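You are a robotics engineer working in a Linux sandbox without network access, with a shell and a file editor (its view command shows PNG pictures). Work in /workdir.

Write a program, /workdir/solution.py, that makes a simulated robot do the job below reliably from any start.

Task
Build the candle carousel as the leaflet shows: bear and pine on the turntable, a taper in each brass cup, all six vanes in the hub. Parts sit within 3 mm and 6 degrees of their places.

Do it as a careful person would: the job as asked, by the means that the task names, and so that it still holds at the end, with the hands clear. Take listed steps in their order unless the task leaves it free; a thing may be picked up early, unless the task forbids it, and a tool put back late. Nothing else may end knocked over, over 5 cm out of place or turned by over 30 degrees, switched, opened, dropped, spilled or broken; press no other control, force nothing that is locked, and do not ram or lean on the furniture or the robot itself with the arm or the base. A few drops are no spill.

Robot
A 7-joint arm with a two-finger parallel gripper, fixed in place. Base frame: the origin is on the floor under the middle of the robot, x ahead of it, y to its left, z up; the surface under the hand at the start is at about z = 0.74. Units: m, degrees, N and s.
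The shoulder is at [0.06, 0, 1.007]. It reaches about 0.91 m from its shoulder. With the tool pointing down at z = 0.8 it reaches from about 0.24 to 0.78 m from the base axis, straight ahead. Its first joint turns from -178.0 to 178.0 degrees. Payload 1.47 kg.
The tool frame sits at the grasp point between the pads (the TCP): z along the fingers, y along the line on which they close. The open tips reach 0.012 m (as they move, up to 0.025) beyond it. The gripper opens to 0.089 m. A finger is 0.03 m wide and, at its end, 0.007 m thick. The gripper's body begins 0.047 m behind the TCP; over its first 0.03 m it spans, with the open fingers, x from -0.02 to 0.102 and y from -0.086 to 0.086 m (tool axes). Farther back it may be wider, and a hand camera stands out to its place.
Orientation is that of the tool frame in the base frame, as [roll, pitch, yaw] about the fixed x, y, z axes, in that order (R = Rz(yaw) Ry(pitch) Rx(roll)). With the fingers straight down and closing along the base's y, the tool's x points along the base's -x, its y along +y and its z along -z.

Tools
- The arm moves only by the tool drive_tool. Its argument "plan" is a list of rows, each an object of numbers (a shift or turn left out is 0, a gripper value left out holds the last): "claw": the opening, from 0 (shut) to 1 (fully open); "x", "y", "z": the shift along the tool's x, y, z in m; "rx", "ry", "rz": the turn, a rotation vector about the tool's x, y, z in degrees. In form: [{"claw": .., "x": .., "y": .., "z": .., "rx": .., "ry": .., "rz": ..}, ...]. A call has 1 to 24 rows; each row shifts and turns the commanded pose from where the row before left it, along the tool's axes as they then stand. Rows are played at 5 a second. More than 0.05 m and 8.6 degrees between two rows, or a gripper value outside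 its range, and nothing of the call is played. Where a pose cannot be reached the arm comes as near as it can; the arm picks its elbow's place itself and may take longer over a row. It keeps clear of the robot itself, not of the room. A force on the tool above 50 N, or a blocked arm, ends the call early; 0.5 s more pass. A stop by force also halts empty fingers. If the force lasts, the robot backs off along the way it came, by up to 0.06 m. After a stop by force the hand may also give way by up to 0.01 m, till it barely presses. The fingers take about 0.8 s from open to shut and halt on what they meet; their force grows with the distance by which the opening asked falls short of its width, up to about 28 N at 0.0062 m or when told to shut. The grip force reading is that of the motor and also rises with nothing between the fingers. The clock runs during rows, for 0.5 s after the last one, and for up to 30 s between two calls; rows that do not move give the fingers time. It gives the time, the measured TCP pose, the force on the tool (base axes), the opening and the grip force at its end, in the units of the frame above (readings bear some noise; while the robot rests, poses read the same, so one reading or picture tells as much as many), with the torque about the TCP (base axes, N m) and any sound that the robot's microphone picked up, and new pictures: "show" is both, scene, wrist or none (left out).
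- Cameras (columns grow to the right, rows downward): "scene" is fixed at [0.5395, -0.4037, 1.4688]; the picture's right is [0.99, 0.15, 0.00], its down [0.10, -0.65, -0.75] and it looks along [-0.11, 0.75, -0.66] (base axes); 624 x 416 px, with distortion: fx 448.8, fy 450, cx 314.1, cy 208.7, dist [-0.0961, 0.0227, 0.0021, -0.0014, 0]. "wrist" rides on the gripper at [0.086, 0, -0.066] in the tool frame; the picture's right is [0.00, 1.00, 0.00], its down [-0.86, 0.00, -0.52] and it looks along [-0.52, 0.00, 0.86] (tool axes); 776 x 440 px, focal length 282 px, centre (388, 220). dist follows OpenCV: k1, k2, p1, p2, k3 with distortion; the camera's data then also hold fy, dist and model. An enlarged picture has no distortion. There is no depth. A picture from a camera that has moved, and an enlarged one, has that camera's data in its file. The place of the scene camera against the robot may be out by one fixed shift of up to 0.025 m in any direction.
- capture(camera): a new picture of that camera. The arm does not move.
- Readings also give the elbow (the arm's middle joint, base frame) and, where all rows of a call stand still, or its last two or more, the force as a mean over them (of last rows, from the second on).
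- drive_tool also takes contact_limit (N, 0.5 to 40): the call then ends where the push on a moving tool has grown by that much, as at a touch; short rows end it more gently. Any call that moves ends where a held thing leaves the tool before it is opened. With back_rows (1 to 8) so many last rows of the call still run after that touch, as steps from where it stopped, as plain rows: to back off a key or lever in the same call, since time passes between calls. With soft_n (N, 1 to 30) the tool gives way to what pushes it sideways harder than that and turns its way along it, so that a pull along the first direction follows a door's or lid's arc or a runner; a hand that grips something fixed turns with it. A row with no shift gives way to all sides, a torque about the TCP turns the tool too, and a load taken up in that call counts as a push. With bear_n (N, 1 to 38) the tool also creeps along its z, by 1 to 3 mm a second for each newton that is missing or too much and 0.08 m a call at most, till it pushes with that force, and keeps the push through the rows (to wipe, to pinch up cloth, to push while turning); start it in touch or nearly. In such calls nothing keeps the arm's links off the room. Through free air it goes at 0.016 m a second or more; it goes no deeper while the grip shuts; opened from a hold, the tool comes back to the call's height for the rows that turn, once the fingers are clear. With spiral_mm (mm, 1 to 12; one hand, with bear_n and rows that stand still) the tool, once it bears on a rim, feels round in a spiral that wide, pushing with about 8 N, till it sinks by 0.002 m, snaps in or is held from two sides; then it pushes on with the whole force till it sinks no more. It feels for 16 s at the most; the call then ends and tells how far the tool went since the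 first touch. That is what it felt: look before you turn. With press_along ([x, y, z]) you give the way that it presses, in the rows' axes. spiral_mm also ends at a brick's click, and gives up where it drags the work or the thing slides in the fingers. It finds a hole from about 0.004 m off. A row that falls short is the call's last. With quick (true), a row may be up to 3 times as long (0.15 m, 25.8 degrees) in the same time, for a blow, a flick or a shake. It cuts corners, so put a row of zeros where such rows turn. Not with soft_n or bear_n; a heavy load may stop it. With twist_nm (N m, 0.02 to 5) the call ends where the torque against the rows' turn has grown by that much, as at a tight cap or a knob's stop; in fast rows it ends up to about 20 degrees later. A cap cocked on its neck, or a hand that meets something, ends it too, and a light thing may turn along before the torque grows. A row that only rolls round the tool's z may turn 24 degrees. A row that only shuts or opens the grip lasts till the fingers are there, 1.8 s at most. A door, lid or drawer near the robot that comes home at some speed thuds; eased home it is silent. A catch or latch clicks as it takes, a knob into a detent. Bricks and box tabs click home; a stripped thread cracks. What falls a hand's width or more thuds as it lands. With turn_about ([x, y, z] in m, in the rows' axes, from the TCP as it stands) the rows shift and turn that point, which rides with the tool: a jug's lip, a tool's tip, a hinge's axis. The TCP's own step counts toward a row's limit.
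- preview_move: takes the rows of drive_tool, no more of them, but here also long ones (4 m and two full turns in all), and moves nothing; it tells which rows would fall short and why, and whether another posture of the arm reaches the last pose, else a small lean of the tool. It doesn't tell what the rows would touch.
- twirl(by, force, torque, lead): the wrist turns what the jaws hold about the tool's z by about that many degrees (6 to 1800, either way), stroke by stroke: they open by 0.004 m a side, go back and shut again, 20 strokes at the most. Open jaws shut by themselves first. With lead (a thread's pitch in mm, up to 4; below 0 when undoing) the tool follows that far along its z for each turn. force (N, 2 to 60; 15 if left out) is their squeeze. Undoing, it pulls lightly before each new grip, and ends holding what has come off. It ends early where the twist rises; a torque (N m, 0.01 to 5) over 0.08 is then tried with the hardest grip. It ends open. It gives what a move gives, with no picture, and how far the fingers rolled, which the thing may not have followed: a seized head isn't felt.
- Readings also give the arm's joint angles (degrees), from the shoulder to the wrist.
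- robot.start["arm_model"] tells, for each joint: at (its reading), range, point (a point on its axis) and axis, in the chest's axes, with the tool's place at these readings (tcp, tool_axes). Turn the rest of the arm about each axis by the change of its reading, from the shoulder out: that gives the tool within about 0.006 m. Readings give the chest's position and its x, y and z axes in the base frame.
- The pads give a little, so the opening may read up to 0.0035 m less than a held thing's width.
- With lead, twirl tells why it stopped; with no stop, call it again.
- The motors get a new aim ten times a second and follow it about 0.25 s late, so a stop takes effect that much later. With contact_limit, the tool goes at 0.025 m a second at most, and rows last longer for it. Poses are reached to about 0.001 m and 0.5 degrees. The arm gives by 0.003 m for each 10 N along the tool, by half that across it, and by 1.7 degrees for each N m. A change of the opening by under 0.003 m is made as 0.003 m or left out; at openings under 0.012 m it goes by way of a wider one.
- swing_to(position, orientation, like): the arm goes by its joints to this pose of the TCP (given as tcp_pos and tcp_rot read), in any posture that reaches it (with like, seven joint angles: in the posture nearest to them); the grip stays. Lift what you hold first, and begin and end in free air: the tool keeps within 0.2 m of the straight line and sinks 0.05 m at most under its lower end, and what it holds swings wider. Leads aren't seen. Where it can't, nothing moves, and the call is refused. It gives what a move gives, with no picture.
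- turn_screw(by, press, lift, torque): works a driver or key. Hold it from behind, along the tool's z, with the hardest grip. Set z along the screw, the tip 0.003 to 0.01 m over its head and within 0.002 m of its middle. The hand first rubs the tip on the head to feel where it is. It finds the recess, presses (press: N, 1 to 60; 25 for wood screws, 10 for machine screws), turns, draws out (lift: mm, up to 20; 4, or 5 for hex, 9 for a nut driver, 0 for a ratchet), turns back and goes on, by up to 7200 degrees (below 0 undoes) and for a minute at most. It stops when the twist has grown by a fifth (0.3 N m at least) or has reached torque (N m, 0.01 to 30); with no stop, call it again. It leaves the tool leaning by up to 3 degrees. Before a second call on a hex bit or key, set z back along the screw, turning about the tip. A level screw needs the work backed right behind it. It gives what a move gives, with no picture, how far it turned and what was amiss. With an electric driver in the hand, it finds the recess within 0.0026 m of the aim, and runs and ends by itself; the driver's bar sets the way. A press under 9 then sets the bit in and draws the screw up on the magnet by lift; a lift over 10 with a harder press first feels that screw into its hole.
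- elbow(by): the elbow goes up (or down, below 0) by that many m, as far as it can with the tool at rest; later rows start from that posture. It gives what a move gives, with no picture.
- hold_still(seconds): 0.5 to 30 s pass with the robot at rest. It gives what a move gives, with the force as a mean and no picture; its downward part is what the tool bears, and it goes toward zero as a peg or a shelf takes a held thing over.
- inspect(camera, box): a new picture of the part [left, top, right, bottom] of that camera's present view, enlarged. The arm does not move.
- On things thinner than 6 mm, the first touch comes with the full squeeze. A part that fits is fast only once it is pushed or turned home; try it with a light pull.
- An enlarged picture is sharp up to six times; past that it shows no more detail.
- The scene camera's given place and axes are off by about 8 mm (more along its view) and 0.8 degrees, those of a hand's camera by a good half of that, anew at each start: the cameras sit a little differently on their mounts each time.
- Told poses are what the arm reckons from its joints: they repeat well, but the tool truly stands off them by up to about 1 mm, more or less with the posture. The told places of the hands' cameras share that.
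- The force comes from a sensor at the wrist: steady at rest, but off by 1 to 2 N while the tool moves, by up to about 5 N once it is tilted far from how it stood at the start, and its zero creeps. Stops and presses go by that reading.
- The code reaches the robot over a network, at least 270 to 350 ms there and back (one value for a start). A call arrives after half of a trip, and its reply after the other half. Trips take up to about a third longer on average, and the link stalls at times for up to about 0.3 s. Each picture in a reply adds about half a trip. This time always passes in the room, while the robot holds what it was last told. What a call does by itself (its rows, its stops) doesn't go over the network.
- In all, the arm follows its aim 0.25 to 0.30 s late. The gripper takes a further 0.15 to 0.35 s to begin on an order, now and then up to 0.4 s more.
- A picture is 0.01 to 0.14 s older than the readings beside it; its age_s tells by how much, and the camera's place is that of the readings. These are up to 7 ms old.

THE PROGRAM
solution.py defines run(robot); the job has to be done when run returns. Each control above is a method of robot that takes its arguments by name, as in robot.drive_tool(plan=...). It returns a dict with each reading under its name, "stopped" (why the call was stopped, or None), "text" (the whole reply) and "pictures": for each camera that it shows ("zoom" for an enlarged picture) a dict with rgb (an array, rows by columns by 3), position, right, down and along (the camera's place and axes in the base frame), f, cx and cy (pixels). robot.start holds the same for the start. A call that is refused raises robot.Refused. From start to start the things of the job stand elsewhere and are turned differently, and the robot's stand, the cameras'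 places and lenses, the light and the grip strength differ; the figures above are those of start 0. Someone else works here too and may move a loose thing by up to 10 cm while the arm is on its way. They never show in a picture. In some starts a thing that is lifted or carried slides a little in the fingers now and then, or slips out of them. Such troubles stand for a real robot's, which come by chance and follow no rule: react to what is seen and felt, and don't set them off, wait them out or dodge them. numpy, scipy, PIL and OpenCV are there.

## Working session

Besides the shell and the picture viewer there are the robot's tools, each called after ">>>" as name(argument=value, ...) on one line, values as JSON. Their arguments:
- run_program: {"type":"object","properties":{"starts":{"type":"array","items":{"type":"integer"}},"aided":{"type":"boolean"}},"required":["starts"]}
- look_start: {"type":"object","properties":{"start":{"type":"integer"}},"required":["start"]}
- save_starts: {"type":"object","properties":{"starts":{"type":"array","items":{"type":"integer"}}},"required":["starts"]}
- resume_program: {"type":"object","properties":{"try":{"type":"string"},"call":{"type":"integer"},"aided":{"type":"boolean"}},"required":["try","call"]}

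Start 0 reads:
clock: 0.0
tcp_pos: [0.0348, 0.4911, 1.0136]
tcp_rot: [-180.0, 0.0, 180.0]
wrist_force: [0.0, 0.0, 0.0]
torque: [0.0, 0.0, 0.0]
width: 0.0888
grasp_force: 0.1
joint angles: [92.2, 2.8, 0.7, 105.9, -0.1, 71.3, -87.0]
elbow: [0.0572, 0.067, 1.297]
chest position: [0.0001, -0.0, 1.0067]
chest axes: [[1.0, 0.0004, 0.0], [-0.0004, 1.0, 0.0], [0.0, 0.0, 1.0]]
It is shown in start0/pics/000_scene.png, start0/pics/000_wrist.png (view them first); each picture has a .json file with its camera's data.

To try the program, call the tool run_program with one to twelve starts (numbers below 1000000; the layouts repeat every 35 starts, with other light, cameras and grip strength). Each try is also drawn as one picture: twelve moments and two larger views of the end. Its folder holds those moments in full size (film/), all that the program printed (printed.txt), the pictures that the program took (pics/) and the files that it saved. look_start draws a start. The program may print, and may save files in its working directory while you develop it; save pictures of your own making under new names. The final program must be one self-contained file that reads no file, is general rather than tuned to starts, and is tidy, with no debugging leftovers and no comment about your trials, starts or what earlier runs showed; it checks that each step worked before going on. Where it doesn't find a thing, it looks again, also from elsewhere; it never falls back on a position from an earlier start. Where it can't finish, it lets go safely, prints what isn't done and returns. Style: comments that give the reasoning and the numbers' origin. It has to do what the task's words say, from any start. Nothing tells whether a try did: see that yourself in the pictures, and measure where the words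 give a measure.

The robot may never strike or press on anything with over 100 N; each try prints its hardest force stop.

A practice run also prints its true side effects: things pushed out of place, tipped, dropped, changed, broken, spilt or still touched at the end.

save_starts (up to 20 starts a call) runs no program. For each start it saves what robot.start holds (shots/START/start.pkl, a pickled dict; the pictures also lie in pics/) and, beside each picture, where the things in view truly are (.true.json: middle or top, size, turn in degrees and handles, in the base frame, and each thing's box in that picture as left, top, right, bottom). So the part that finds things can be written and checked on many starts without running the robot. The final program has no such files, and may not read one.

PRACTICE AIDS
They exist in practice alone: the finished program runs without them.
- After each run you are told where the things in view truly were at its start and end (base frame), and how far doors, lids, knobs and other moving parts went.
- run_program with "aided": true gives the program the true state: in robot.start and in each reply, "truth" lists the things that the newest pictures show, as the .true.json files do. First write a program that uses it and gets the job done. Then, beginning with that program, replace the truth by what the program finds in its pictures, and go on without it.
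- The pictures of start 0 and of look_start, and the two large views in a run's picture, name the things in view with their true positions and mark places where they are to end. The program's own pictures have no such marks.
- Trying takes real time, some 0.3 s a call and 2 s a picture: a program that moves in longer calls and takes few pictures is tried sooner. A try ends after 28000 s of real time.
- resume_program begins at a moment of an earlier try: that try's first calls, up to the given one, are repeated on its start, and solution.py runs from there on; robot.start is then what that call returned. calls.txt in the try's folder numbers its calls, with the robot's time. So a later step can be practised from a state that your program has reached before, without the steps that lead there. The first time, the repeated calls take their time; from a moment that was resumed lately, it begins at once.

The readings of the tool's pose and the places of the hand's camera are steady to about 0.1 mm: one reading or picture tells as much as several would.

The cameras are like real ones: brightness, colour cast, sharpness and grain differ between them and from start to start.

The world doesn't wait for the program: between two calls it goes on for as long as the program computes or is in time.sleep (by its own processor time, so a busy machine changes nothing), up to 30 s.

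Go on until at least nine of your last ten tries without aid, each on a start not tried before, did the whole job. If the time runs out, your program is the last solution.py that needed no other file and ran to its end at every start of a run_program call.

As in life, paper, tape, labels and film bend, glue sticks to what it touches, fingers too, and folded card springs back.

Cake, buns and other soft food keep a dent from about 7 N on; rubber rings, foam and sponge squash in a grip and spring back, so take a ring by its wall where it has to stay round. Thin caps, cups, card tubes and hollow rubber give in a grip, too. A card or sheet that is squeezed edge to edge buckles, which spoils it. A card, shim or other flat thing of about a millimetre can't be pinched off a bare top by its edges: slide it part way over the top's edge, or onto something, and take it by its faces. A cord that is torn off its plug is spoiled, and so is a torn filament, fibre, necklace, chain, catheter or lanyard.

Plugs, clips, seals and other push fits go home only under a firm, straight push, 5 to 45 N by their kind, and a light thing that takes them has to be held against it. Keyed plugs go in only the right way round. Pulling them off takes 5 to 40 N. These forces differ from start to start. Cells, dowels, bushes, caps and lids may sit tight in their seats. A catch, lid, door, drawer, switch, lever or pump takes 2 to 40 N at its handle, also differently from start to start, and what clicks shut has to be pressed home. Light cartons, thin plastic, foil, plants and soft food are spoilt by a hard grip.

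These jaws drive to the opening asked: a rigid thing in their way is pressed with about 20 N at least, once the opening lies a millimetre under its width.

```bash
cd /workdir && ls -laR . | head -50 && cat start0/pics/*.json && nproc && free -g && python3 -c "import cv2, numpy, scipy; print(cv2.__version__, numpy.__version__, scipy.__version__)"
```

```text
.:
total 16
drwxr-xr-x  4 agent agent 4096 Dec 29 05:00 .
drwxr-xr-x 22 root  root  4096 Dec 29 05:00 ..
drwxr-xr-x  2 agent agent 4096 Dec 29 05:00 pics
drwxr-xr-x  3 agent agent 4096 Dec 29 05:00 start0

./pics:
total 8
drwxr-xr-x 2 agent agent 4096 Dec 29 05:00 .
drwxr-xr-x 4 agent agent 4096 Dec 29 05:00 ..

./start0:
total 12
drwxr-xr-x 3 agent agent 4096 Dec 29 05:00 .
drwxr-xr-x 4 agent agent 4096 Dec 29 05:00 ..
drwxr-xr-x 2 agent agent 4096 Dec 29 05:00 pics

./start0/pics:
total 936
drwxr-xr-x 2 agent agent   4096 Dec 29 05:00 .
drwxr-xr-x 3 agent agent   4096 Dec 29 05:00 ..
-rw-r--r-- 1 agent agent    276 Jan  1  1970 000_scene.json
-rw-r--r-- 1 agent agent 402378 Jan  1  1970 000_scene.png
-rw-r--r-- 1 agent agent    197 Jan  1  1970 000_wrist.json
-rw-r--r-- 1 agent agent 535097 Jan  1  1970 000_wrist.png
{"position": [0.5395, -0.4037, 1.4688], "right": [0.9893, 0.1462, 0.0], "down": [0.096, -0.6496, -0.7542], "along": [-0.1103, 0.7461, -0.6567], "f": 448.8, "cx": 314.1, "cy": 208.7, "fy": 450.0, "dist": [-0.0961, 0.0227, 0.0021, -0.0014, 0], "model": "radial", "age_s": 0.127}{"position": [-0.0521, 0.4919, 1.0798], "right": [-0.0018, 1.0, -0.0003], "down": [0.8562, 0.0018, 0.5166], "along": [0.5166, 0.0007, -0.8562], "f": 281.8, "cx": 388.0, "cy": 220.0, "age_s": 0.108}2
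               total        used        free      shared  buff/cache   available
Mem:               3           0           3           0           0           3
Swap:              0           0           0
4.12.0 2.3.5 1.16.1
```

View /workdir/start0/pics/000_scene.png

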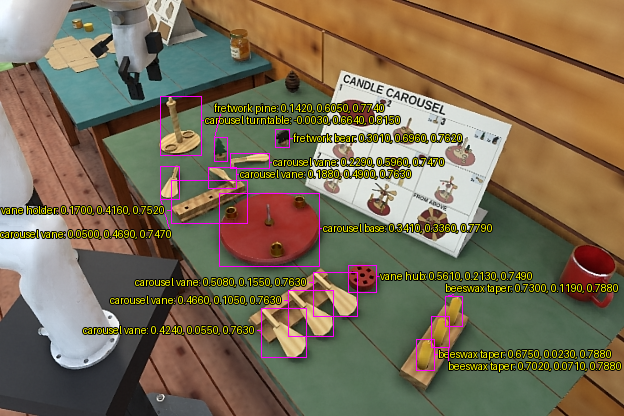

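View /workdir/start0/pics/000_wrist.png

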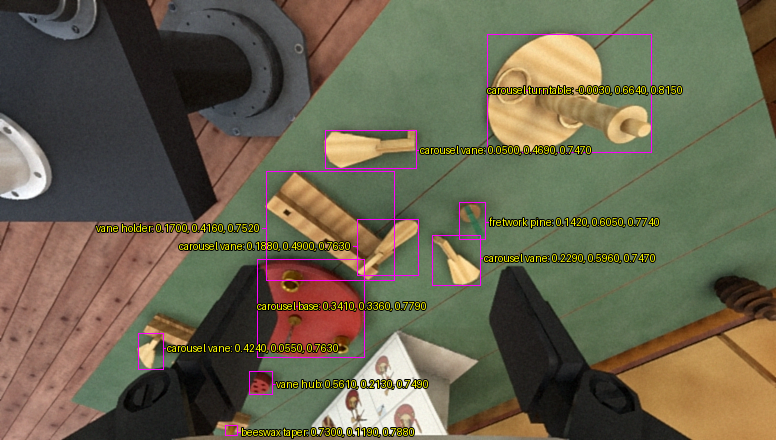

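>>> save_starts(starts=[0,1,2,3,4,5,6,7,8,9,10,11,12,13,14,15,16,17,18,19])

```text
shots/0: start.pkl, pics/000_scene.true.json, pics/000_wrist.true.json
shots/1: start.pkl, pics/000_scene.true.json, pics/000_wrist.true.json
shots/2: start.pkl, pics/000_scene.true.json, pics/000_wrist.true.json
shots/3: start.pkl, pics/000_scene.true.json, pics/000_wrist.true.json
shots/4: start.pkl, pics/000_scene.true.json, pics/000_wrist.true.json
shots/5: start.pkl, pics/000_scene.true.json, pics/000_wrist.true.json
shots/6: start.pkl, pics/000_scene.true.json, pics/000_wrist.true.json
shots/7: start.pkl, pics/000_scene.true.json, pics/000_wrist.true.json
shots/8: start.pkl, pics/000_scene.true.json, pics/000_wrist.true.json
shots/9: start.pkl, pics/000_scene.true.json, pics/000_wrist.true.json
shots/10: start.pkl, pics/000_scene.true.json, pics/000_wrist.true.json
shots/11: start.pkl, pics/000_scene.true.json, pics/000_wrist.true.json
shots/12: start.pkl, pics/000_scene.true.json, pics/000_wrist.true.json
shots/13: start.pkl, pics/000_scene.true.json, pics/000_wrist.true.json
shots/14: start.pkl, pics/000_scene.true.json, pics/000_wrist.true.json
shots/15: start.pkl, pics/000_scene.true.json, pics/000_wrist.true.json
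shots/16: start.pkl, pics/000_scene.true.json, pics/000_wrist.true.json
shots/17: start.pkl, pics/000_scene.true.json, pics/000_wrist.true.json
shots/18: start.pkl, pics/000_scene.true.json, pics/000_wrist.true.json
shots/19: start.pkl, pics/000_scene.true.json, pics/000_wrist.true.json
```

>>> look_start(start=1)

```text
clock: 0.0
tcp_pos: [0.3808, 0.3746, 1.0863]
tcp_rot: [-179.9, 0.0, -180.0]
wrist_force: [0.0, 0.0, 0.0]
torque: [0.0, 0.0, 0.0]
width: 0.0889
grasp_force: 0.1
joint angles: [48.5, 3.0, 1.0, 93.8, -0.1, 83.2, -130.5]
elbow: [0.1041, 0.0508, 1.2969]
chest position: [-0.0, 0.0001, 1.0069]
chest axes: [[1.0, 0.0, 0.0], [0.0, 1.0, 0.0], [0.0, 0.0, 1.0]]
pictures: runs/002_start1/pics/000_scene.png, runs/002_start1/pics/000_wrist.png
```

```bash
cd /workdir && cat shots/0/pics/000_scene.true.json; echo; cat shots/0/pics/000_wrist.true.json | head -c 600; echo; python3 -c "
import pickle
s=pickle.load(open('shots/0/start.pkl','rb'))
for k,v in s.items():
    if k=='pictures':
        for c,p in v.items():
            print(c,{a:(b if a!='rgb' else b.shape) for a,b in p.items()})
    else: print(k,v)
"; ls -R runs shots/0
```

```text
{"time_s": 0.0, "things": [{"name": "carousel base", "centre": [0.341, 0.336, 0.779], "size": [0.23, 0.23, 0.078], "yaw": -38.0, "tilt": 0, "foot_top_z": [0.74, 0.818], "box": [219, 193, 319, 266]}, {"name": "carousel turntable", "centre": [-0.003, 0.664, 0.815], "size": [0.12, 0.12, 0.151], "yaw": 71.0, "tilt": 0, "foot_top_z": [0.74, 0.891], "box": [160, 96, 201, 155]}, {"name": "fretwork bear", "centre": [0.301, 0.696, 0.762], "size": [0.046, 0.028, 0.044], "yaw": -132.0, "tilt": 0, "foot_top_z": [0.74, 0.784], "box": [275, 129, 289, 147]}, {"name": "fretwork pine", "centre": [0.142, 0.605, 0.774], "size": [0.038, 0.028, 0.068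], "yaw": 31.0, "tilt": 0, "foot_top_z": [0.74, 0.808], "box": [214, 137, 227, 161]}, {"name": "beeswax taper", "centre": [0.675, 0.023, 0.788], "size": [0.018, 0.018, 0.085], "yaw": -30.0, "tilt": 0, "foot_top_z": [0.746, 0.831], "box": [416, 339, 434, 370]}, {"name": "beeswax taper", "centre": [0.702, 0.071, 0.788], "size": [0.018, 0.018, 0.085], "yaw": -30.0, "tilt": 0, "foot_top_z": [0.746, 0.831], "box": [431, 316, 449, 347]}, {"name": "beeswax taper", "centre": [0.73, 0.119, 0.788], "size": [0.018, 0.018, 0.085], "yaw": -30.0, "tilt": 0, "foot_top_z": [0.746, 0.831], "box": [445, 296, 462, 326]}, {"name": "vane hub", "centre": [0.561, 0.213, 0.749], "size": [0.056, 0.057, 0.018], "yaw": 51.0, "tilt": 0, "foot_top_z": [0.74, 0.758], "box": [348, 265, 376, 292]}, {"name": "carousel vane", "centre": [0.05, 0.469, 0.747], "size": [0.111, 0.041, 0.032], "yaw": -83.0, "tilt": 33, "foot_top_z": [0.715, 0.78], "box": [160, 166, 179, 199]}, {"name": "carousel vane", "centre": [0.229, 0.596, 0.747], "size": [0.111, 0.041, 0.032], "yaw": 32.0, "tilt": 33, "foot_top_z": [0.715, 0.78], "box": [230, 153, 269, 168]}, {"name": "carousel vane", "centre": [0.188, 0.49, 0.763], "size": [0.111, 0.041, 0.032], "yaw": 136.0, "tilt": 5, "foot_top_z": [0.742, 0.784], "box": [208, 167, 236, 188]}, {"name": "carousel vane", "centre": [0.424, 0.055, 0.763], "size": [0.111, 0.041, 0.032], "yaw": -40.0, "tilt": 5, "foot_top_z": [0.742, 0.784], "box": [261, 308, 306, 357]}, {"name": "carousel vane", "centre": [0.466, 0.105, 0.763], "size": [0.111, 0.041, 0.032], "yaw": -40.0, "tilt": 5, "foot_top_z": [0.742, 0.784], "box": [288, 290, 333, 336]}, {"name": "carousel vane", "centre": [0.508, 0.155, 0.763], "size": [0.111, 0.041, 0.032], "yaw": -40.0, "tilt": 5, "foot_top_z": [0.742, 0.784], "box":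 [313, 272, 357, 316]}, {"name": "vane holder", "centre": [0.17, 0.416, 0.752], "size": [0.065, 0.18, 0.024], "yaw": 136.0, "tilt": 0, "foot_top_z": [0.74, 0.764], "box": [171, 180, 247, 223]}]}
{"time_s": 0.0, "things": [{"name": "carousel base", "centre": [0.341, 0.336, 0.779], "size": [0.23, 0.23, 0.078], "yaw": -38.0, "tilt": 0, "foot_top_z": [0.74, 0.818], "box": [257, 259, 364, 357]}, {"name": "carousel turntable", "centre": [-0.003, 0.664, 0.815], "size": [0.12, 0.12, 0.151], "yaw": 71.0, "tilt": 0, "foot_top_z": [0.74, 0.891], "box": [487, 34, 651, 152]}, {"name": "fretwork bear", "centre": [0.301, 0.696, 0.762], "size": [0.046, 0.028, 0.044], "yaw": -132.0, "tilt": 0, "foot_top_z": [0.74, 0.784]}, {"name": "fretwork pine", "centre": [0.142, 0.605, 0.774], "size": [0.038, 0.02
stopped None
text clock: 0.0
tcp_pos: [0.0348, 0.4911, 1.0136]
tcp_rot: [-180.0, 0.0, 180.0]
wrist_force: [0.0, 0.0, 0.0]
torque: [0.0, 0.0, 0.0]
width: 0.0888
grasp_force: 0.1
joint angles: [92.2, 2.8, 0.7, 105.9, -0.1, 71.3, -87.0]
elbow: [0.0572, 0.067, 1.297]
chest position: [0.0001, -0.0, 1.0067]
chest axes: [[1.0, 0.0004, 0.0], [-0.0004, 1.0, 0.0], [0.0, 0.0, 1.0]]
clock 0.0
tcp_pos [0.0348, 0.4911, 1.0136]
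tcp_rot [-180.0, 0.0, 180.0]
wrist_force [0.0, 0.0, 0.0]
torque [0.0, 0.0, 0.0]
width 0.0888
grasp_force 0.1
joint angles [92.2, 2.8, 0.7, 105.9, -0.1, 71.3, -87.0]
elbow [0.0572, 0.067, 1.297]
chest position [0.0001, -0.0, 1.0067]
chest axes [[1.0, 0.0004, 0.0], [-0.0004, 1.0, 0.0], [0.0, 0.0, 1.0]]
scene {'position': array([ 0.5395, -0.4037,  1.4688]), 'right': array([0.9893, 0.1462, 0.    ]), 'down': array([ 0.096 , -0.6496, -0.7542]), 'along': array([-0.1103,  0.7461, -0.6567]), 'f': 448.8, 'cx': 314.1, 'cy': 208.7, 'fy': 450.0, 'dist': array([-0.0961,  0.0227,  0.0021, -0.0014,  0.    ]), 'model': 'radial', 'age_s': 0.127, 'rgb': (416, 624, 3)}
wrist {'position': array([-0.0521,  0.4919,  1.0798]), 'right': array([-1.8e-03,  1.0e+00, -3.0e-04]), 'down': array([0.8562, 0.0018, 0.5166]), 'along': array([ 5.166e-01,  7.000e-04, -8.562e-01]), 'f': 281.8, 'cx': 388.0, 'cy': 220.0, 'age_s': 0.108, 'rgb': (440, 776, 3)}
arm_model {'at': [92.24, 2.82, 0.71, 105.92, -0.06, 71.29, -87.04], 'range': [[-175.0, 175.0], [-116.0, 118.0], [-175.0, 175.0], [-3.0, 181.0], [-175.0, 175.0], [-95.0, 178.0], [-175.0, 175.0]], 'point': [[0.06, 0.0, 0.0], [0.06, 0.0, 0.0], [0.0594, 0.0144, 0.2926], [0.0567, 0.0668, 0.2901], [0.0387, 0.4155, 0.2534], [0.0387, 0.4155, 0.2534], [0.0348, 0.4914, 0.1564]], 'axis': [[0.0, 0.0, 1.0], [-0.9992, -0.0391, 0.0], [-0.0019, 0.0491, 0.9988], [-0.9987, -0.0515, 0.0006], [-0.049, 0.9457, -0.3212], [-0.9987, -0.0519, -0.0004], [0.0004, -0.0005, -1.0]], 'slides': [False, False, False, False, False, False, False], 'tcp': [0.0349, 0.4913, 0.0066], 'tool_axes': [[-1.0, -0.0002, -0.0004], [-0.0002, 1.0, -0.0005], [0.0004, -0.0005, -1.0]]}
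runs:
002_start1

runs/002_start1:
pics

runs/002_start1/pics:
000_scene.json
000_scene.png
000_wrist.json
000_wrist.png

shots/0:
pics
start.pkl

shots/0/pics:
000_scene.json
000_scene.png
000_scene.true.json
000_wrist.json
000_wrist.png
000_wrist.true.json
```

View /workdir/runs/002_start1/pics/000_scene.png

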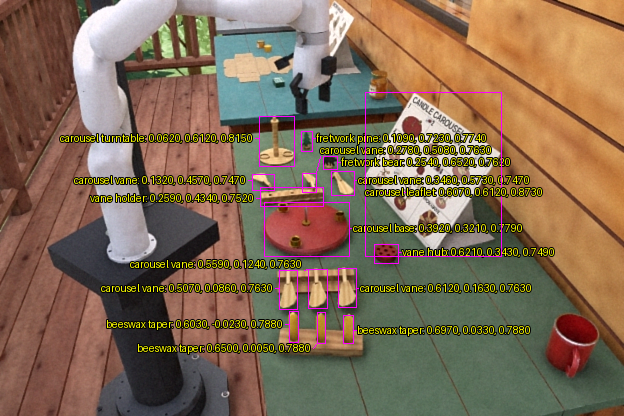

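View /workdir/runs/002_start1/pics/000_wrist.png

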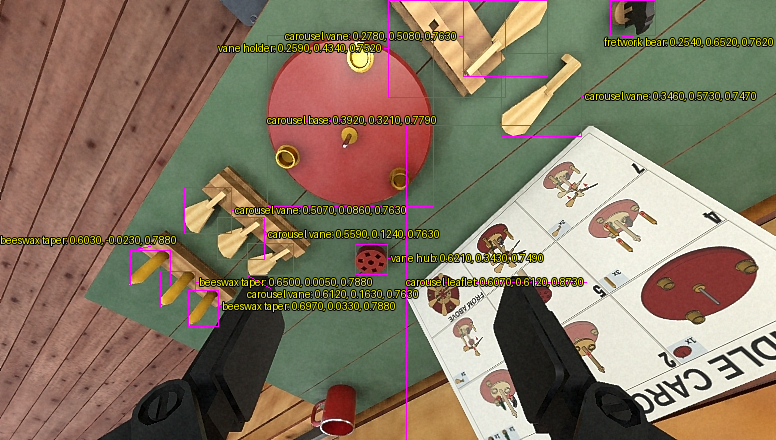

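>>> save_starts(starts=[20,21,22,23,24,25,26,27,28,29,30,31,32,33,34])

```text
shots/20: start.pkl, pics/000_scene.true.json, pics/000_wrist.true.json
shots/21: start.pkl, pics/000_scene.true.json, pics/000_wrist.true.json
shots/22: start.pkl, pics/000_scene.true.json, pics/000_wrist.true.json
shots/23: start.pkl, pics/000_scene.true.json, pics/000_wrist.true.json
shots/24: start.pkl, pics/000_scene.true.json, pics/000_wrist.true.json
shots/25: start.pkl, pics/000_scene.true.json, pics/000_wrist.true.json
shots/26: start.pkl, pics/000_scene.true.json, pics/000_wrist.true.json
shots/27: start.pkl, pics/000_scene.true.json, pics/000_wrist.true.json
shots/28: start.pkl, pics/000_scene.true.json, pics/000_wrist.true.json
shots/29: start.pkl, pics/000_scene.true.json, pics/000_wrist.true.json
shots/30: start.pkl, pics/000_scene.true.json, pics/000_wrist.true.json
shots/31: start.pkl, pics/000_scene.true.json, pics/000_wrist.true.json
shots/32: start.pkl, pics/000_scene.true.json, pics/000_wrist.true.json
shots/33: start.pkl, pics/000_scene.true.json, pics/000_wrist.true.json
shots/34: start.pkl, pics/000_scene.true.json, pics/000_wrist.true.json
```

```bash
cd /workdir && mkdir -p dev && cat > dev/mont.py <<'EOF'
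import pickle, json, numpy as np, cv2
for k in range(3):
    ims=[]
    for s in range(k*12,min(35,k*12+12)):
        st=pickle.load(open(f'shots/{s}/start.pkl','rb'))
        im=st['pictures']['scene']['rgb'][:,:,::-1].copy()
        cv2.putText(im,str(s),(5,25),0,0.9,(0,255,255),2)
        ims.append(im)
    while len(ims)<12: ims.append(np.zeros_like(ims[0]))
    cv2.imwrite(f'dev/m{k}.jpg',np.vstack([np.hstack(ims[i*3:i*3+3]) for i in range(4)]))
for s in range(35):
    st=pickle.load(open(f'shots/{s}/start.pkl','rb'))
    T={}
    for c in ['scene','wrist']:
        for t in json.load(open(f'shots/{s}/pics/000_{c}.true.json'))['things']:
            T[(t['name'],tuple(t['centre']))]=t
    print(s,st['tcp_pos'],st['tcp_rot'],st['chest position'],np.round(st['pictures']['scene']['position'],2), st['pictures']['wrist']['f'])
    print('   ',' | '.join(f"{t['name'].split()[-1]} {t['centre'][0]:.2f},{t['centre'][1]:.2f},{t['centre'][2]:.3f} y{t['yaw']:.0f} t{t['tilt']}" for t in T.values() if t['name'].split()[-1] in('base','turntable','bear','pine','hub')), [ (t['tilt']) for t in T.values() if t['name'].endswith('vane')])
EOF
python3 dev/mont.py
```

```text
0 [0.0348, 0.4911, 1.0136] [-180.0, 0.0, 180.0] [0.0001, -0.0, 1.0067] [ 0.54 -0.4   1.47] 281.8
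    base 0.34,0.34,0.779 y-38 t0 | turntable -0.00,0.66,0.815 y71 t0 | bear 0.30,0.70,0.762 y-132 t0 | pine 0.14,0.60,0.774 y31 t0 | hub 0.56,0.21,0.749 y51 t0 [33, 33, 5, 5, 5, 5]
1 [0.3808, 0.3746, 1.0863] [-179.9, 0.0, -180.0] [-0.0, 0.0001, 1.0069] [ 1.06 -0.59  1.56] 281.8
    base 0.39,0.32,0.779 y-42 t0 | turntable 0.06,0.61,0.815 y46 t0 | bear 0.25,0.65,0.762 y26 t0 | pine 0.11,0.72,0.774 y-123 t0 | hub 0.62,0.34,0.749 y137 t0 [33, 33, 5, 5, 5, 5]
2 [0.0953, 0.4625, 1.0469] [-180.0, 0.0, -180.0] [0.0, 0.0002, 1.007] [ 0.5  -0.47  1.48] 281.8
    base 0.35,0.35,0.779 y136 t0 | turntable -0.06,0.59,0.815 y108 t0 | bear 0.07,0.65,0.762 y85 t0 | pine 0.15,0.73,0.774 y68 t0 | hub 0.77,0.02,0.749 y-143 t0 [5, 33, 5, 33, 21, 33]
3 [0.2604, 0.3511, 1.0195] [-179.9, 0.1, -179.9] [-0.0, -0.0002, 1.007] [ 0.58 -0.38  1.63] 281.8
    base 0.43,0.20,0.779 y-137 t0 | turntable 0.12,0.50,0.815 y92 t0 | bear 0.49,0.48,0.762 y134 t0 | pine 0.30,0.45,0.774 y24 t0 | hub 0.82,0.18,0.749 y58 t0 [33, 33, 33, 5, 5, 33]
4 [0.4538, -0.2815, 1.0074] [179.9, 0.1, 179.9] [0.0001, 0.0001, 1.007] [0.05 0.98 1.79] 281.8
    base 0.41,0.01,0.779 y-87 t0 | turntable 0.29,0.51,0.815 y8 t0 | bear 0.55,0.46,0.762 y-18 t0 | pine 0.43,0.42,0.774 y102 t0 | hub 0.41,-0.35,0.749 y-3 t0 [31, 2, 33, 33, 33, 31]
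5 [0.2216, 0.3281, 1.0273] [-180.0, 0.0, -180.0] [-0.0001, 0.0, 1.0068] [ 0.59 -0.28  1.7 ] 281.8
    base 0.51,0.31,0.779 y-46 t0 | turntable 0.13,0.56,0.815 y-40 t0 | bear 0.29,0.62,0.762 y-38 t0 | pine 0.28,0.54,0.774 y92 t0 | hub 0.92,-0.01,0.749 y-125 t0 [33, 33, 33, 33, 5, 33]
6 [0.4148, 0.0221, 1.0892] [-180.0, 0.0, -180.0] [-0.0, -0.0001, 1.0068] [-0.24  0.38  1.59] 281.8
    base 0.39,0.26,0.779 y-41 t0 | turntable 0.25,0.65,0.815 y48 t0 | bear 0.36,0.53,0.762 y-59 t0 | pine 0.42,0.46,0.774 y-33 t0 | hub 0.63,0.18,0.749 y143 t0 [33, 33, 5, 5, 5, 33]
7 [0.1576, 0.4318, 1.0092] [179.9, 0.0, 180.0] [0.0001, 0.0001, 1.0071] [ 0.94 -0.35  1.39] 281.8
    base 0.33,0.21,0.779 y49 t0 | turntable 0.03,0.52,0.815 y57 t0 | bear 0.33,0.59,0.762 y105 t0 | pine 0.38,0.53,0.774 y-72 t0 | hub 0.60,-0.06,0.749 y-27 t0 [33, 33, 19, 5, 33, 33]
8 [0.2553, 0.4052, 1.0702] [-180.0, 0.0, -179.9] [0.0002, 0.0001, 1.0069] [ 0.44 -0.44  1.44] 281.8
    base 0.39,0.32,0.779 y-47 t0 | turntable 0.01,0.57,0.815 y60 t0 | bear 0.21,0.69,0.762 y50 t0 | pine 0.30,0.64,0.774 y-139 t0 | hub 0.69,0.16,0.749 y-88 t0 [33, 33, 5, 33, 5, 33]
9 [0.4607, -0.0469, 1.0906] [-180.0, 0.0, -179.9] [0.0001, -0.0001, 1.0069] [-0.6  0.9  1.7] 281.8
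    base 0.38,0.37,0.779 y-46 t0 | turntable 0.00,0.71,0.815 y113 t0 | bear 0.16,0.58,0.762 y173 t0 | pine 0.46,0.53,0.774 y66 t0 | hub 0.54,0.03,0.749 y-54 t0 [33, 1, 33, 29, 31, 33]
10 [0.1265, 0.3356, 1.0789] [180.0, 0.0, -180.0] [0.0001, 0.0, 1.0071] [ 0.77 -0.25  1.56] 281.8
    base 0.41,0.34,0.779 y-43 t0 | turntable 0.12,0.58,0.815 y-45 t0 | bear 0.32,0.68,0.762 y164 t0 | pine 0.21,0.63,0.774 y-113 t0 | hub 0.71,0.17,0.749 y-178 t0 [5, 5, 33, 33, 33, 33]
11 [0.4145, 0.3373, 1.0648] [180.0, 0.1, -179.9] [0.0, 0.0, 1.0071] [ 0.63 -0.39  1.61] 281.8
    base 0.40,0.26,0.779 y-45 t0 | turntable 0.03,0.53,0.815 y-29 t0 | bear 0.16,0.59,0.762 y174 t0 | pine 0.19,0.51,0.774 y-53 t0 | hub 0.57,0.05,0.749 y-51 t0 [33, 33, 5, 28, 33, 33]
12 [0.4544, -0.0889, 0.9966] [-180.0, 0.0, -179.9] [0.0002, 0.0, 1.0071] [-0.46  0.9   1.66] 281.8
    base 0.49,0.34,0.779 y135 t0 | turntable 0.11,0.54,0.815 y130 t0 | bear 0.13,0.68,0.762 y166 t0 | pine 0.26,0.67,0.774 y-74 t0 | hub 0.60,-0.03,0.749 y-42 t0 [5, 5, 33, 101, 33, 33]
13 [0.1115, 0.4852, 1.0438] [179.9, 0.0, -179.9] [0.0, -0.0001, 1.007] [ 0.77 -0.38  1.41] 281.8
    base 0.41,0.33,0.779 y-48 t0 | turntable 0.07,0.64,0.815 y141 t0 | bear 0.24,0.77,0.762 y-159 t0 | pine 0.17,0.57,0.774 y157 t0 | hub 0.51,0.03,0.749 y-166 t0 [5, 5, 33, 33, 5, 33]
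14 [0.459, 0.1633, 0.9959] [180.0, 0.0, 180.0] [0.0001, 0.0001, 1.007] [-0.77  0.52  1.58] 281.8
    base 0.38,0.22,0.779 y-43 t0 | turntable 0.16,0.68,0.815 y26 t0 | bear 0.38,0.57,0.762 y-130 t0 | pine 0.45,0.44,0.774 y-29 t0 | hub 0.77,0.04,0.749 y-134 t0 [33, 33, 5, 33, 5, 33]
15 [0.067, 0.5159, 1.0524] [180.0, 0.1, 180.0] [0.0, -0.0001, 1.0069] [ 0.34 -0.36  1.58] 281.8
    base 0.31,0.29,0.779 y-45 t0 | turntable -0.06,0.62,0.815 y-58 t0 | bear 0.28,0.54,0.762 y66 t0 | pine 0.35,0.46,0.774 y42 t0 | hub 0.53,0.05,0.749 y-44 t0 [33, 33, 5, 5, 33, 33]
16 [0.4595, -0.0596, 1.0582] [180.0, 0.0, -179.9] [-0.0, 0.0001, 1.0068] [ 0.75 -0.16  1.6 ] 281.8
    base 0.47,0.32,0.779 y-46 t0 | turntable 0.29,0.78,0.815 y96 t0 | bear 0.22,0.61,0.762 y27 t0 | pine 0.46,0.53,0.774 y107 t0 | hub 0.77,0.32,0.749 y116 t0 [5, 5, 5, 22, 33, 45]
17 [0.3761, 0.1086, 1.0663] [-179.9, -0.1, -179.9] [0.0, 0.0002, 1.0068] [-0.93  0.62  2.15] 281.8
    base 0.32,0.39,0.779 y-46 t0 | turntable -0.01,0.60,0.815 y-46 t0 | bear 0.06,0.78,0.762 y122 t0 | pine 0.27,0.63,0.774 y-89 t0 | hub 0.64,0.26,0.749 y-138 t0 [5, 24, 33, 33, 33, 5]
18 [0.3953, 0.3589, 1.0774] [180.0, 0.0, -180.0] [-0.0, 0.0001, 1.0071] [ 0.73 -0.22  1.69] 281.8
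    base 0.44,0.36,0.779 y-43 t0 | turntable 0.11,0.67,0.815 y115 t0 | bear 0.31,0.66,0.762 y75 t0 | pine 0.24,0.74,0.774 y1 t0 | hub 0.78,-0.05,0.749 y88 t0 [5, 5, 33, 5, 33, 33]
19 [0.1982, 0.3833, 1.067] [179.9, 0.0, 180.0] [-0.0001, -0.0, 1.007] [ 0.9  -0.48  1.89] 281.8
    base 0.40,0.34,0.779 y-130 t0 | turntable 0.01,0.63,0.815 y32 t0 | bear 0.35,0.55,0.762 y-135 t0 | pine 0.14,0.68,0.774 y-95 t0 | hub 0.56,0.04,0.749 y175 t0 [5, 5, 33, 33, 33, 33]
20 [0.3048, -0.3593, 1.0607] [-180.0, 0.0, 179.9] [0.0001, 0.0, 1.0071] [0.05 0.71 1.41] 281.8
    base 0.38,-0.06,0.779 y-91 t0 | turntable 0.43,0.38,0.815 y40 t0 | bear 0.65,0.17,0.762 y-135 t0 | pine 0.60,-0.01,0.774 y-99 t0 | hub 0.37,-0.39,0.749 y-88 t0 [5, 33, 33, 5, 33, 33]
21 [0.4191, 0.085, 1.0794] [179.9, 0.0, -180.0] [-0.0, -0.0001, 1.0071] [-0.41  0.53  1.44] 281.8
    base 0.34,0.35,0.779 y-44 t0 | turntable -0.01,0.58,0.815 y21 t0 | bear 0.20,0.67,0.762 y-140 t0 | pine 0.16,0.77,0.774 y10 t0 | hub 0.73,0.25,0.749 y6 t0 [5, 33, 5, 33, 33, 33]
22 [0.4595, -0.0522, 0.9861] [-180.0, -0.1, -179.9] [0.0, -0.0, 1.007] [ 0.78 -0.3   1.53] 281.8
    base 0.41,0.26,0.779 y-46 t0 | turntable 0.19,0.58,0.815 y-39 t0 | bear 0.28,0.68,0.762 y166 t0 | pine 0.39,0.62,0.774 y-12 t0 | hub 0.62,0.02,0.749 y141 t0 [29, 41, 33, 5, 5, 33]
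23 [0.406, 0.3469, 1.0913] [-180.0, 0.0, 180.0] [-0.0001, 0.0, 1.0072] [-0.32  0.52  1.57] 281.8
    base 0.43,0.29,0.779 y-139 t0 | turntable 0.07,0.64,0.815 y-106 t0 | bear 0.23,0.68,0.762 y103 t0 | pine 0.34,0.64,0.774 y8 t0 | hub 0.79,-0.06,0.749 y82 t0 [29, 33, 33, 2, 33, 33]
24 [0.3235, 0.3327, 1.0267] [180.0, -0.1, -179.9] [-0.0, -0.0001, 1.007] [ 0.4  -0.51  1.57] 281.8
    base 0.42,0.28,0.779 y50 t0 | turntable 0.09,0.54,0.815 y159 t0 | bear 0.25,0.67,0.762 y-76 t0 | pine 0.23,0.58,0.774 y-109 t0 | hub 0.77,-0.16,0.749 y75 t0 [5, 5, 33, 5, 5, 33]
25 [0.4096, 0.0176, 1.0344] [180.0, 0.0, -180.0] [-0.0, -0.0, 1.007] [-0.5   0.44  1.4 ] 281.8
    base 0.38,0.31,0.779 y-45 t0 | turntable 0.07,0.72,0.815 y-62 t0 | bear 0.41,0.50,0.762 y-114 t0 | pine 0.17,0.61,0.774 y157 t0 | hub 0.57,-0.05,0.749 y-159 t0 [33, 33, 33, 5, 33, 31]
26 [0.4577, -0.0693, 1.0247] [179.9, 0.0, -179.9] [-0.0001, -0.0, 1.0069] [ 0.7  -0.68  2.31] 281.8
    base 0.46,0.25,0.779 y-44 t0 | turntable 0.09,0.59,0.815 y145 t0 | bear 0.24,0.56,0.762 y173 t0 | pine 0.35,0.65,0.774 y103 t0 | hub 0.69,0.22,0.749 y32 t0 [33, 33, 5, 33, 33, 5]
27 [0.2303, 0.4397, 0.9863] [180.0, 0.0, -179.9] [0.0, 0.0001, 1.0071] [ 0.61 -0.28  1.55] 281.8
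    base 0.40,0.38,0.779 y-133 t0 | turntable -0.03,0.59,0.815 y48 t0 | bear 0.24,0.55,0.762 y135 t0 | pine 0.15,0.54,0.774 y-22 t0 | hub 0.58,0.09,0.749 y5 t0 [33, 33, 33, 33, 5, 33]
28 [0.4504, 0.1287, 0.9863] [-180.0, 0.0, 180.0] [-0.0001, -0.0, 1.0071] [-0.38  0.53  1.55] 281.8
    base 0.31,0.30,0.779 y-49 t0 | turntable 0.01,0.60,0.815 y-138 t0 | bear 0.28,0.70,0.762 y56 t0 | pine 0.17,0.75,0.774 y-20 t0 | hub 0.74,0.15,0.749 y-55 t0 [47, 33, 5, 33, 33, 33]
29 [0.3863, 0.3689, 1.0923] [180.0, 0.0, 180.0] [-0.0001, -0.0001, 1.0069] [-0.79  0.66  1.6 ] 281.8
    base 0.30,0.39,0.779 y-44 t0 | turntable 0.01,0.71,0.815 y140 t0 | bear 0.17,0.81,0.762 y157 t0 | pine 0.27,0.68,0.774 y22 t0 | hub 0.70,0.02,0.749 y-115 t0 [5, 5, 33, 33, 33, 33]
30 [0.4467, 0.1923, 0.996] [180.0, 0.0, 180.0] [-0.0002, 0.0001, 1.007] [ 0.14 -0.67  1.39] 281.8
    base 0.39,0.04,0.779 y-87 t0 | turntable 0.34,0.48,0.815 y-114 t0 | bear 0.50,0.56,0.762 y109 t0 | pine 0.52,0.43,0.774 y72 t0 | hub 0.56,-0.30,0.749 y161 t0 [33, 5, 33, 33, 90, 33]
31 [0.3902, 0.1781, 1.0108] [180.0, 0.0, -180.0] [0.0002, 0.0002, 1.007] [-0.36  0.81  1.5 ] 281.8
    base 0.29,0.30,0.779 y-46 t0 | turntable -0.05,0.60,0.815 y105 t0 | bear 0.29,0.72,0.762 y1 t0 | pine 0.05,0.76,0.774 y162 t0 | hub 0.78,0.01,0.749 y46 t0 [33, 33, 33, 31, 33, 33]
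32 [0.4759, 0.2426, 1.0123] [180.0, 0.0, -179.9] [-0.0, -0.0002, 1.0071] [-0.41  0.56  1.5 ] 281.8
    base 0.40,0.33,0.779 y-42 t0 | turntable 0.07,0.69,0.815 y-145 t0 | bear 0.12,0.42,0.762 y120 t0 | pine 0.33,0.69,0.774 y91 t0 | hub 0.69,0.16,0.749 y-159 t0 [33, 33, 33, 33, 33, 42]
33 [0.509, -0.0383, 1.0851] [-179.8, 0.0, -179.8] [0.0, 0.0, 1.0069] [ 0.75 -0.46  1.99] 281.8
    base 0.45,0.23,0.779 y134 t0 | turntable 0.10,0.61,0.815 y164 t0 | bear 0.24,0.57,0.762 y-29 t0 | pine 0.48,0.43,0.774 y-86 t0 | hub 0.69,-0.01,0.749 y130 t0 [33, 39, 33, 5, 33, 33]
34 [0.1878, 0.4103, 1.0428] [180.0, 0.0, -179.9] [0.0, 0.0001, 1.007] [ 0.47 -0.35  1.56] 281.8
    base 0.30,0.28,0.779 y48 t0 | turntable 0.06,0.57,0.815 y138 t0 | bear -0.02,0.65,0.762 y-3 t0 | pine 0.33,0.61,0.774 y-3 t0 | hub 0.59,0.36,0.749 y137 t0 [33, 5, 33, 33, 31, 33]
```

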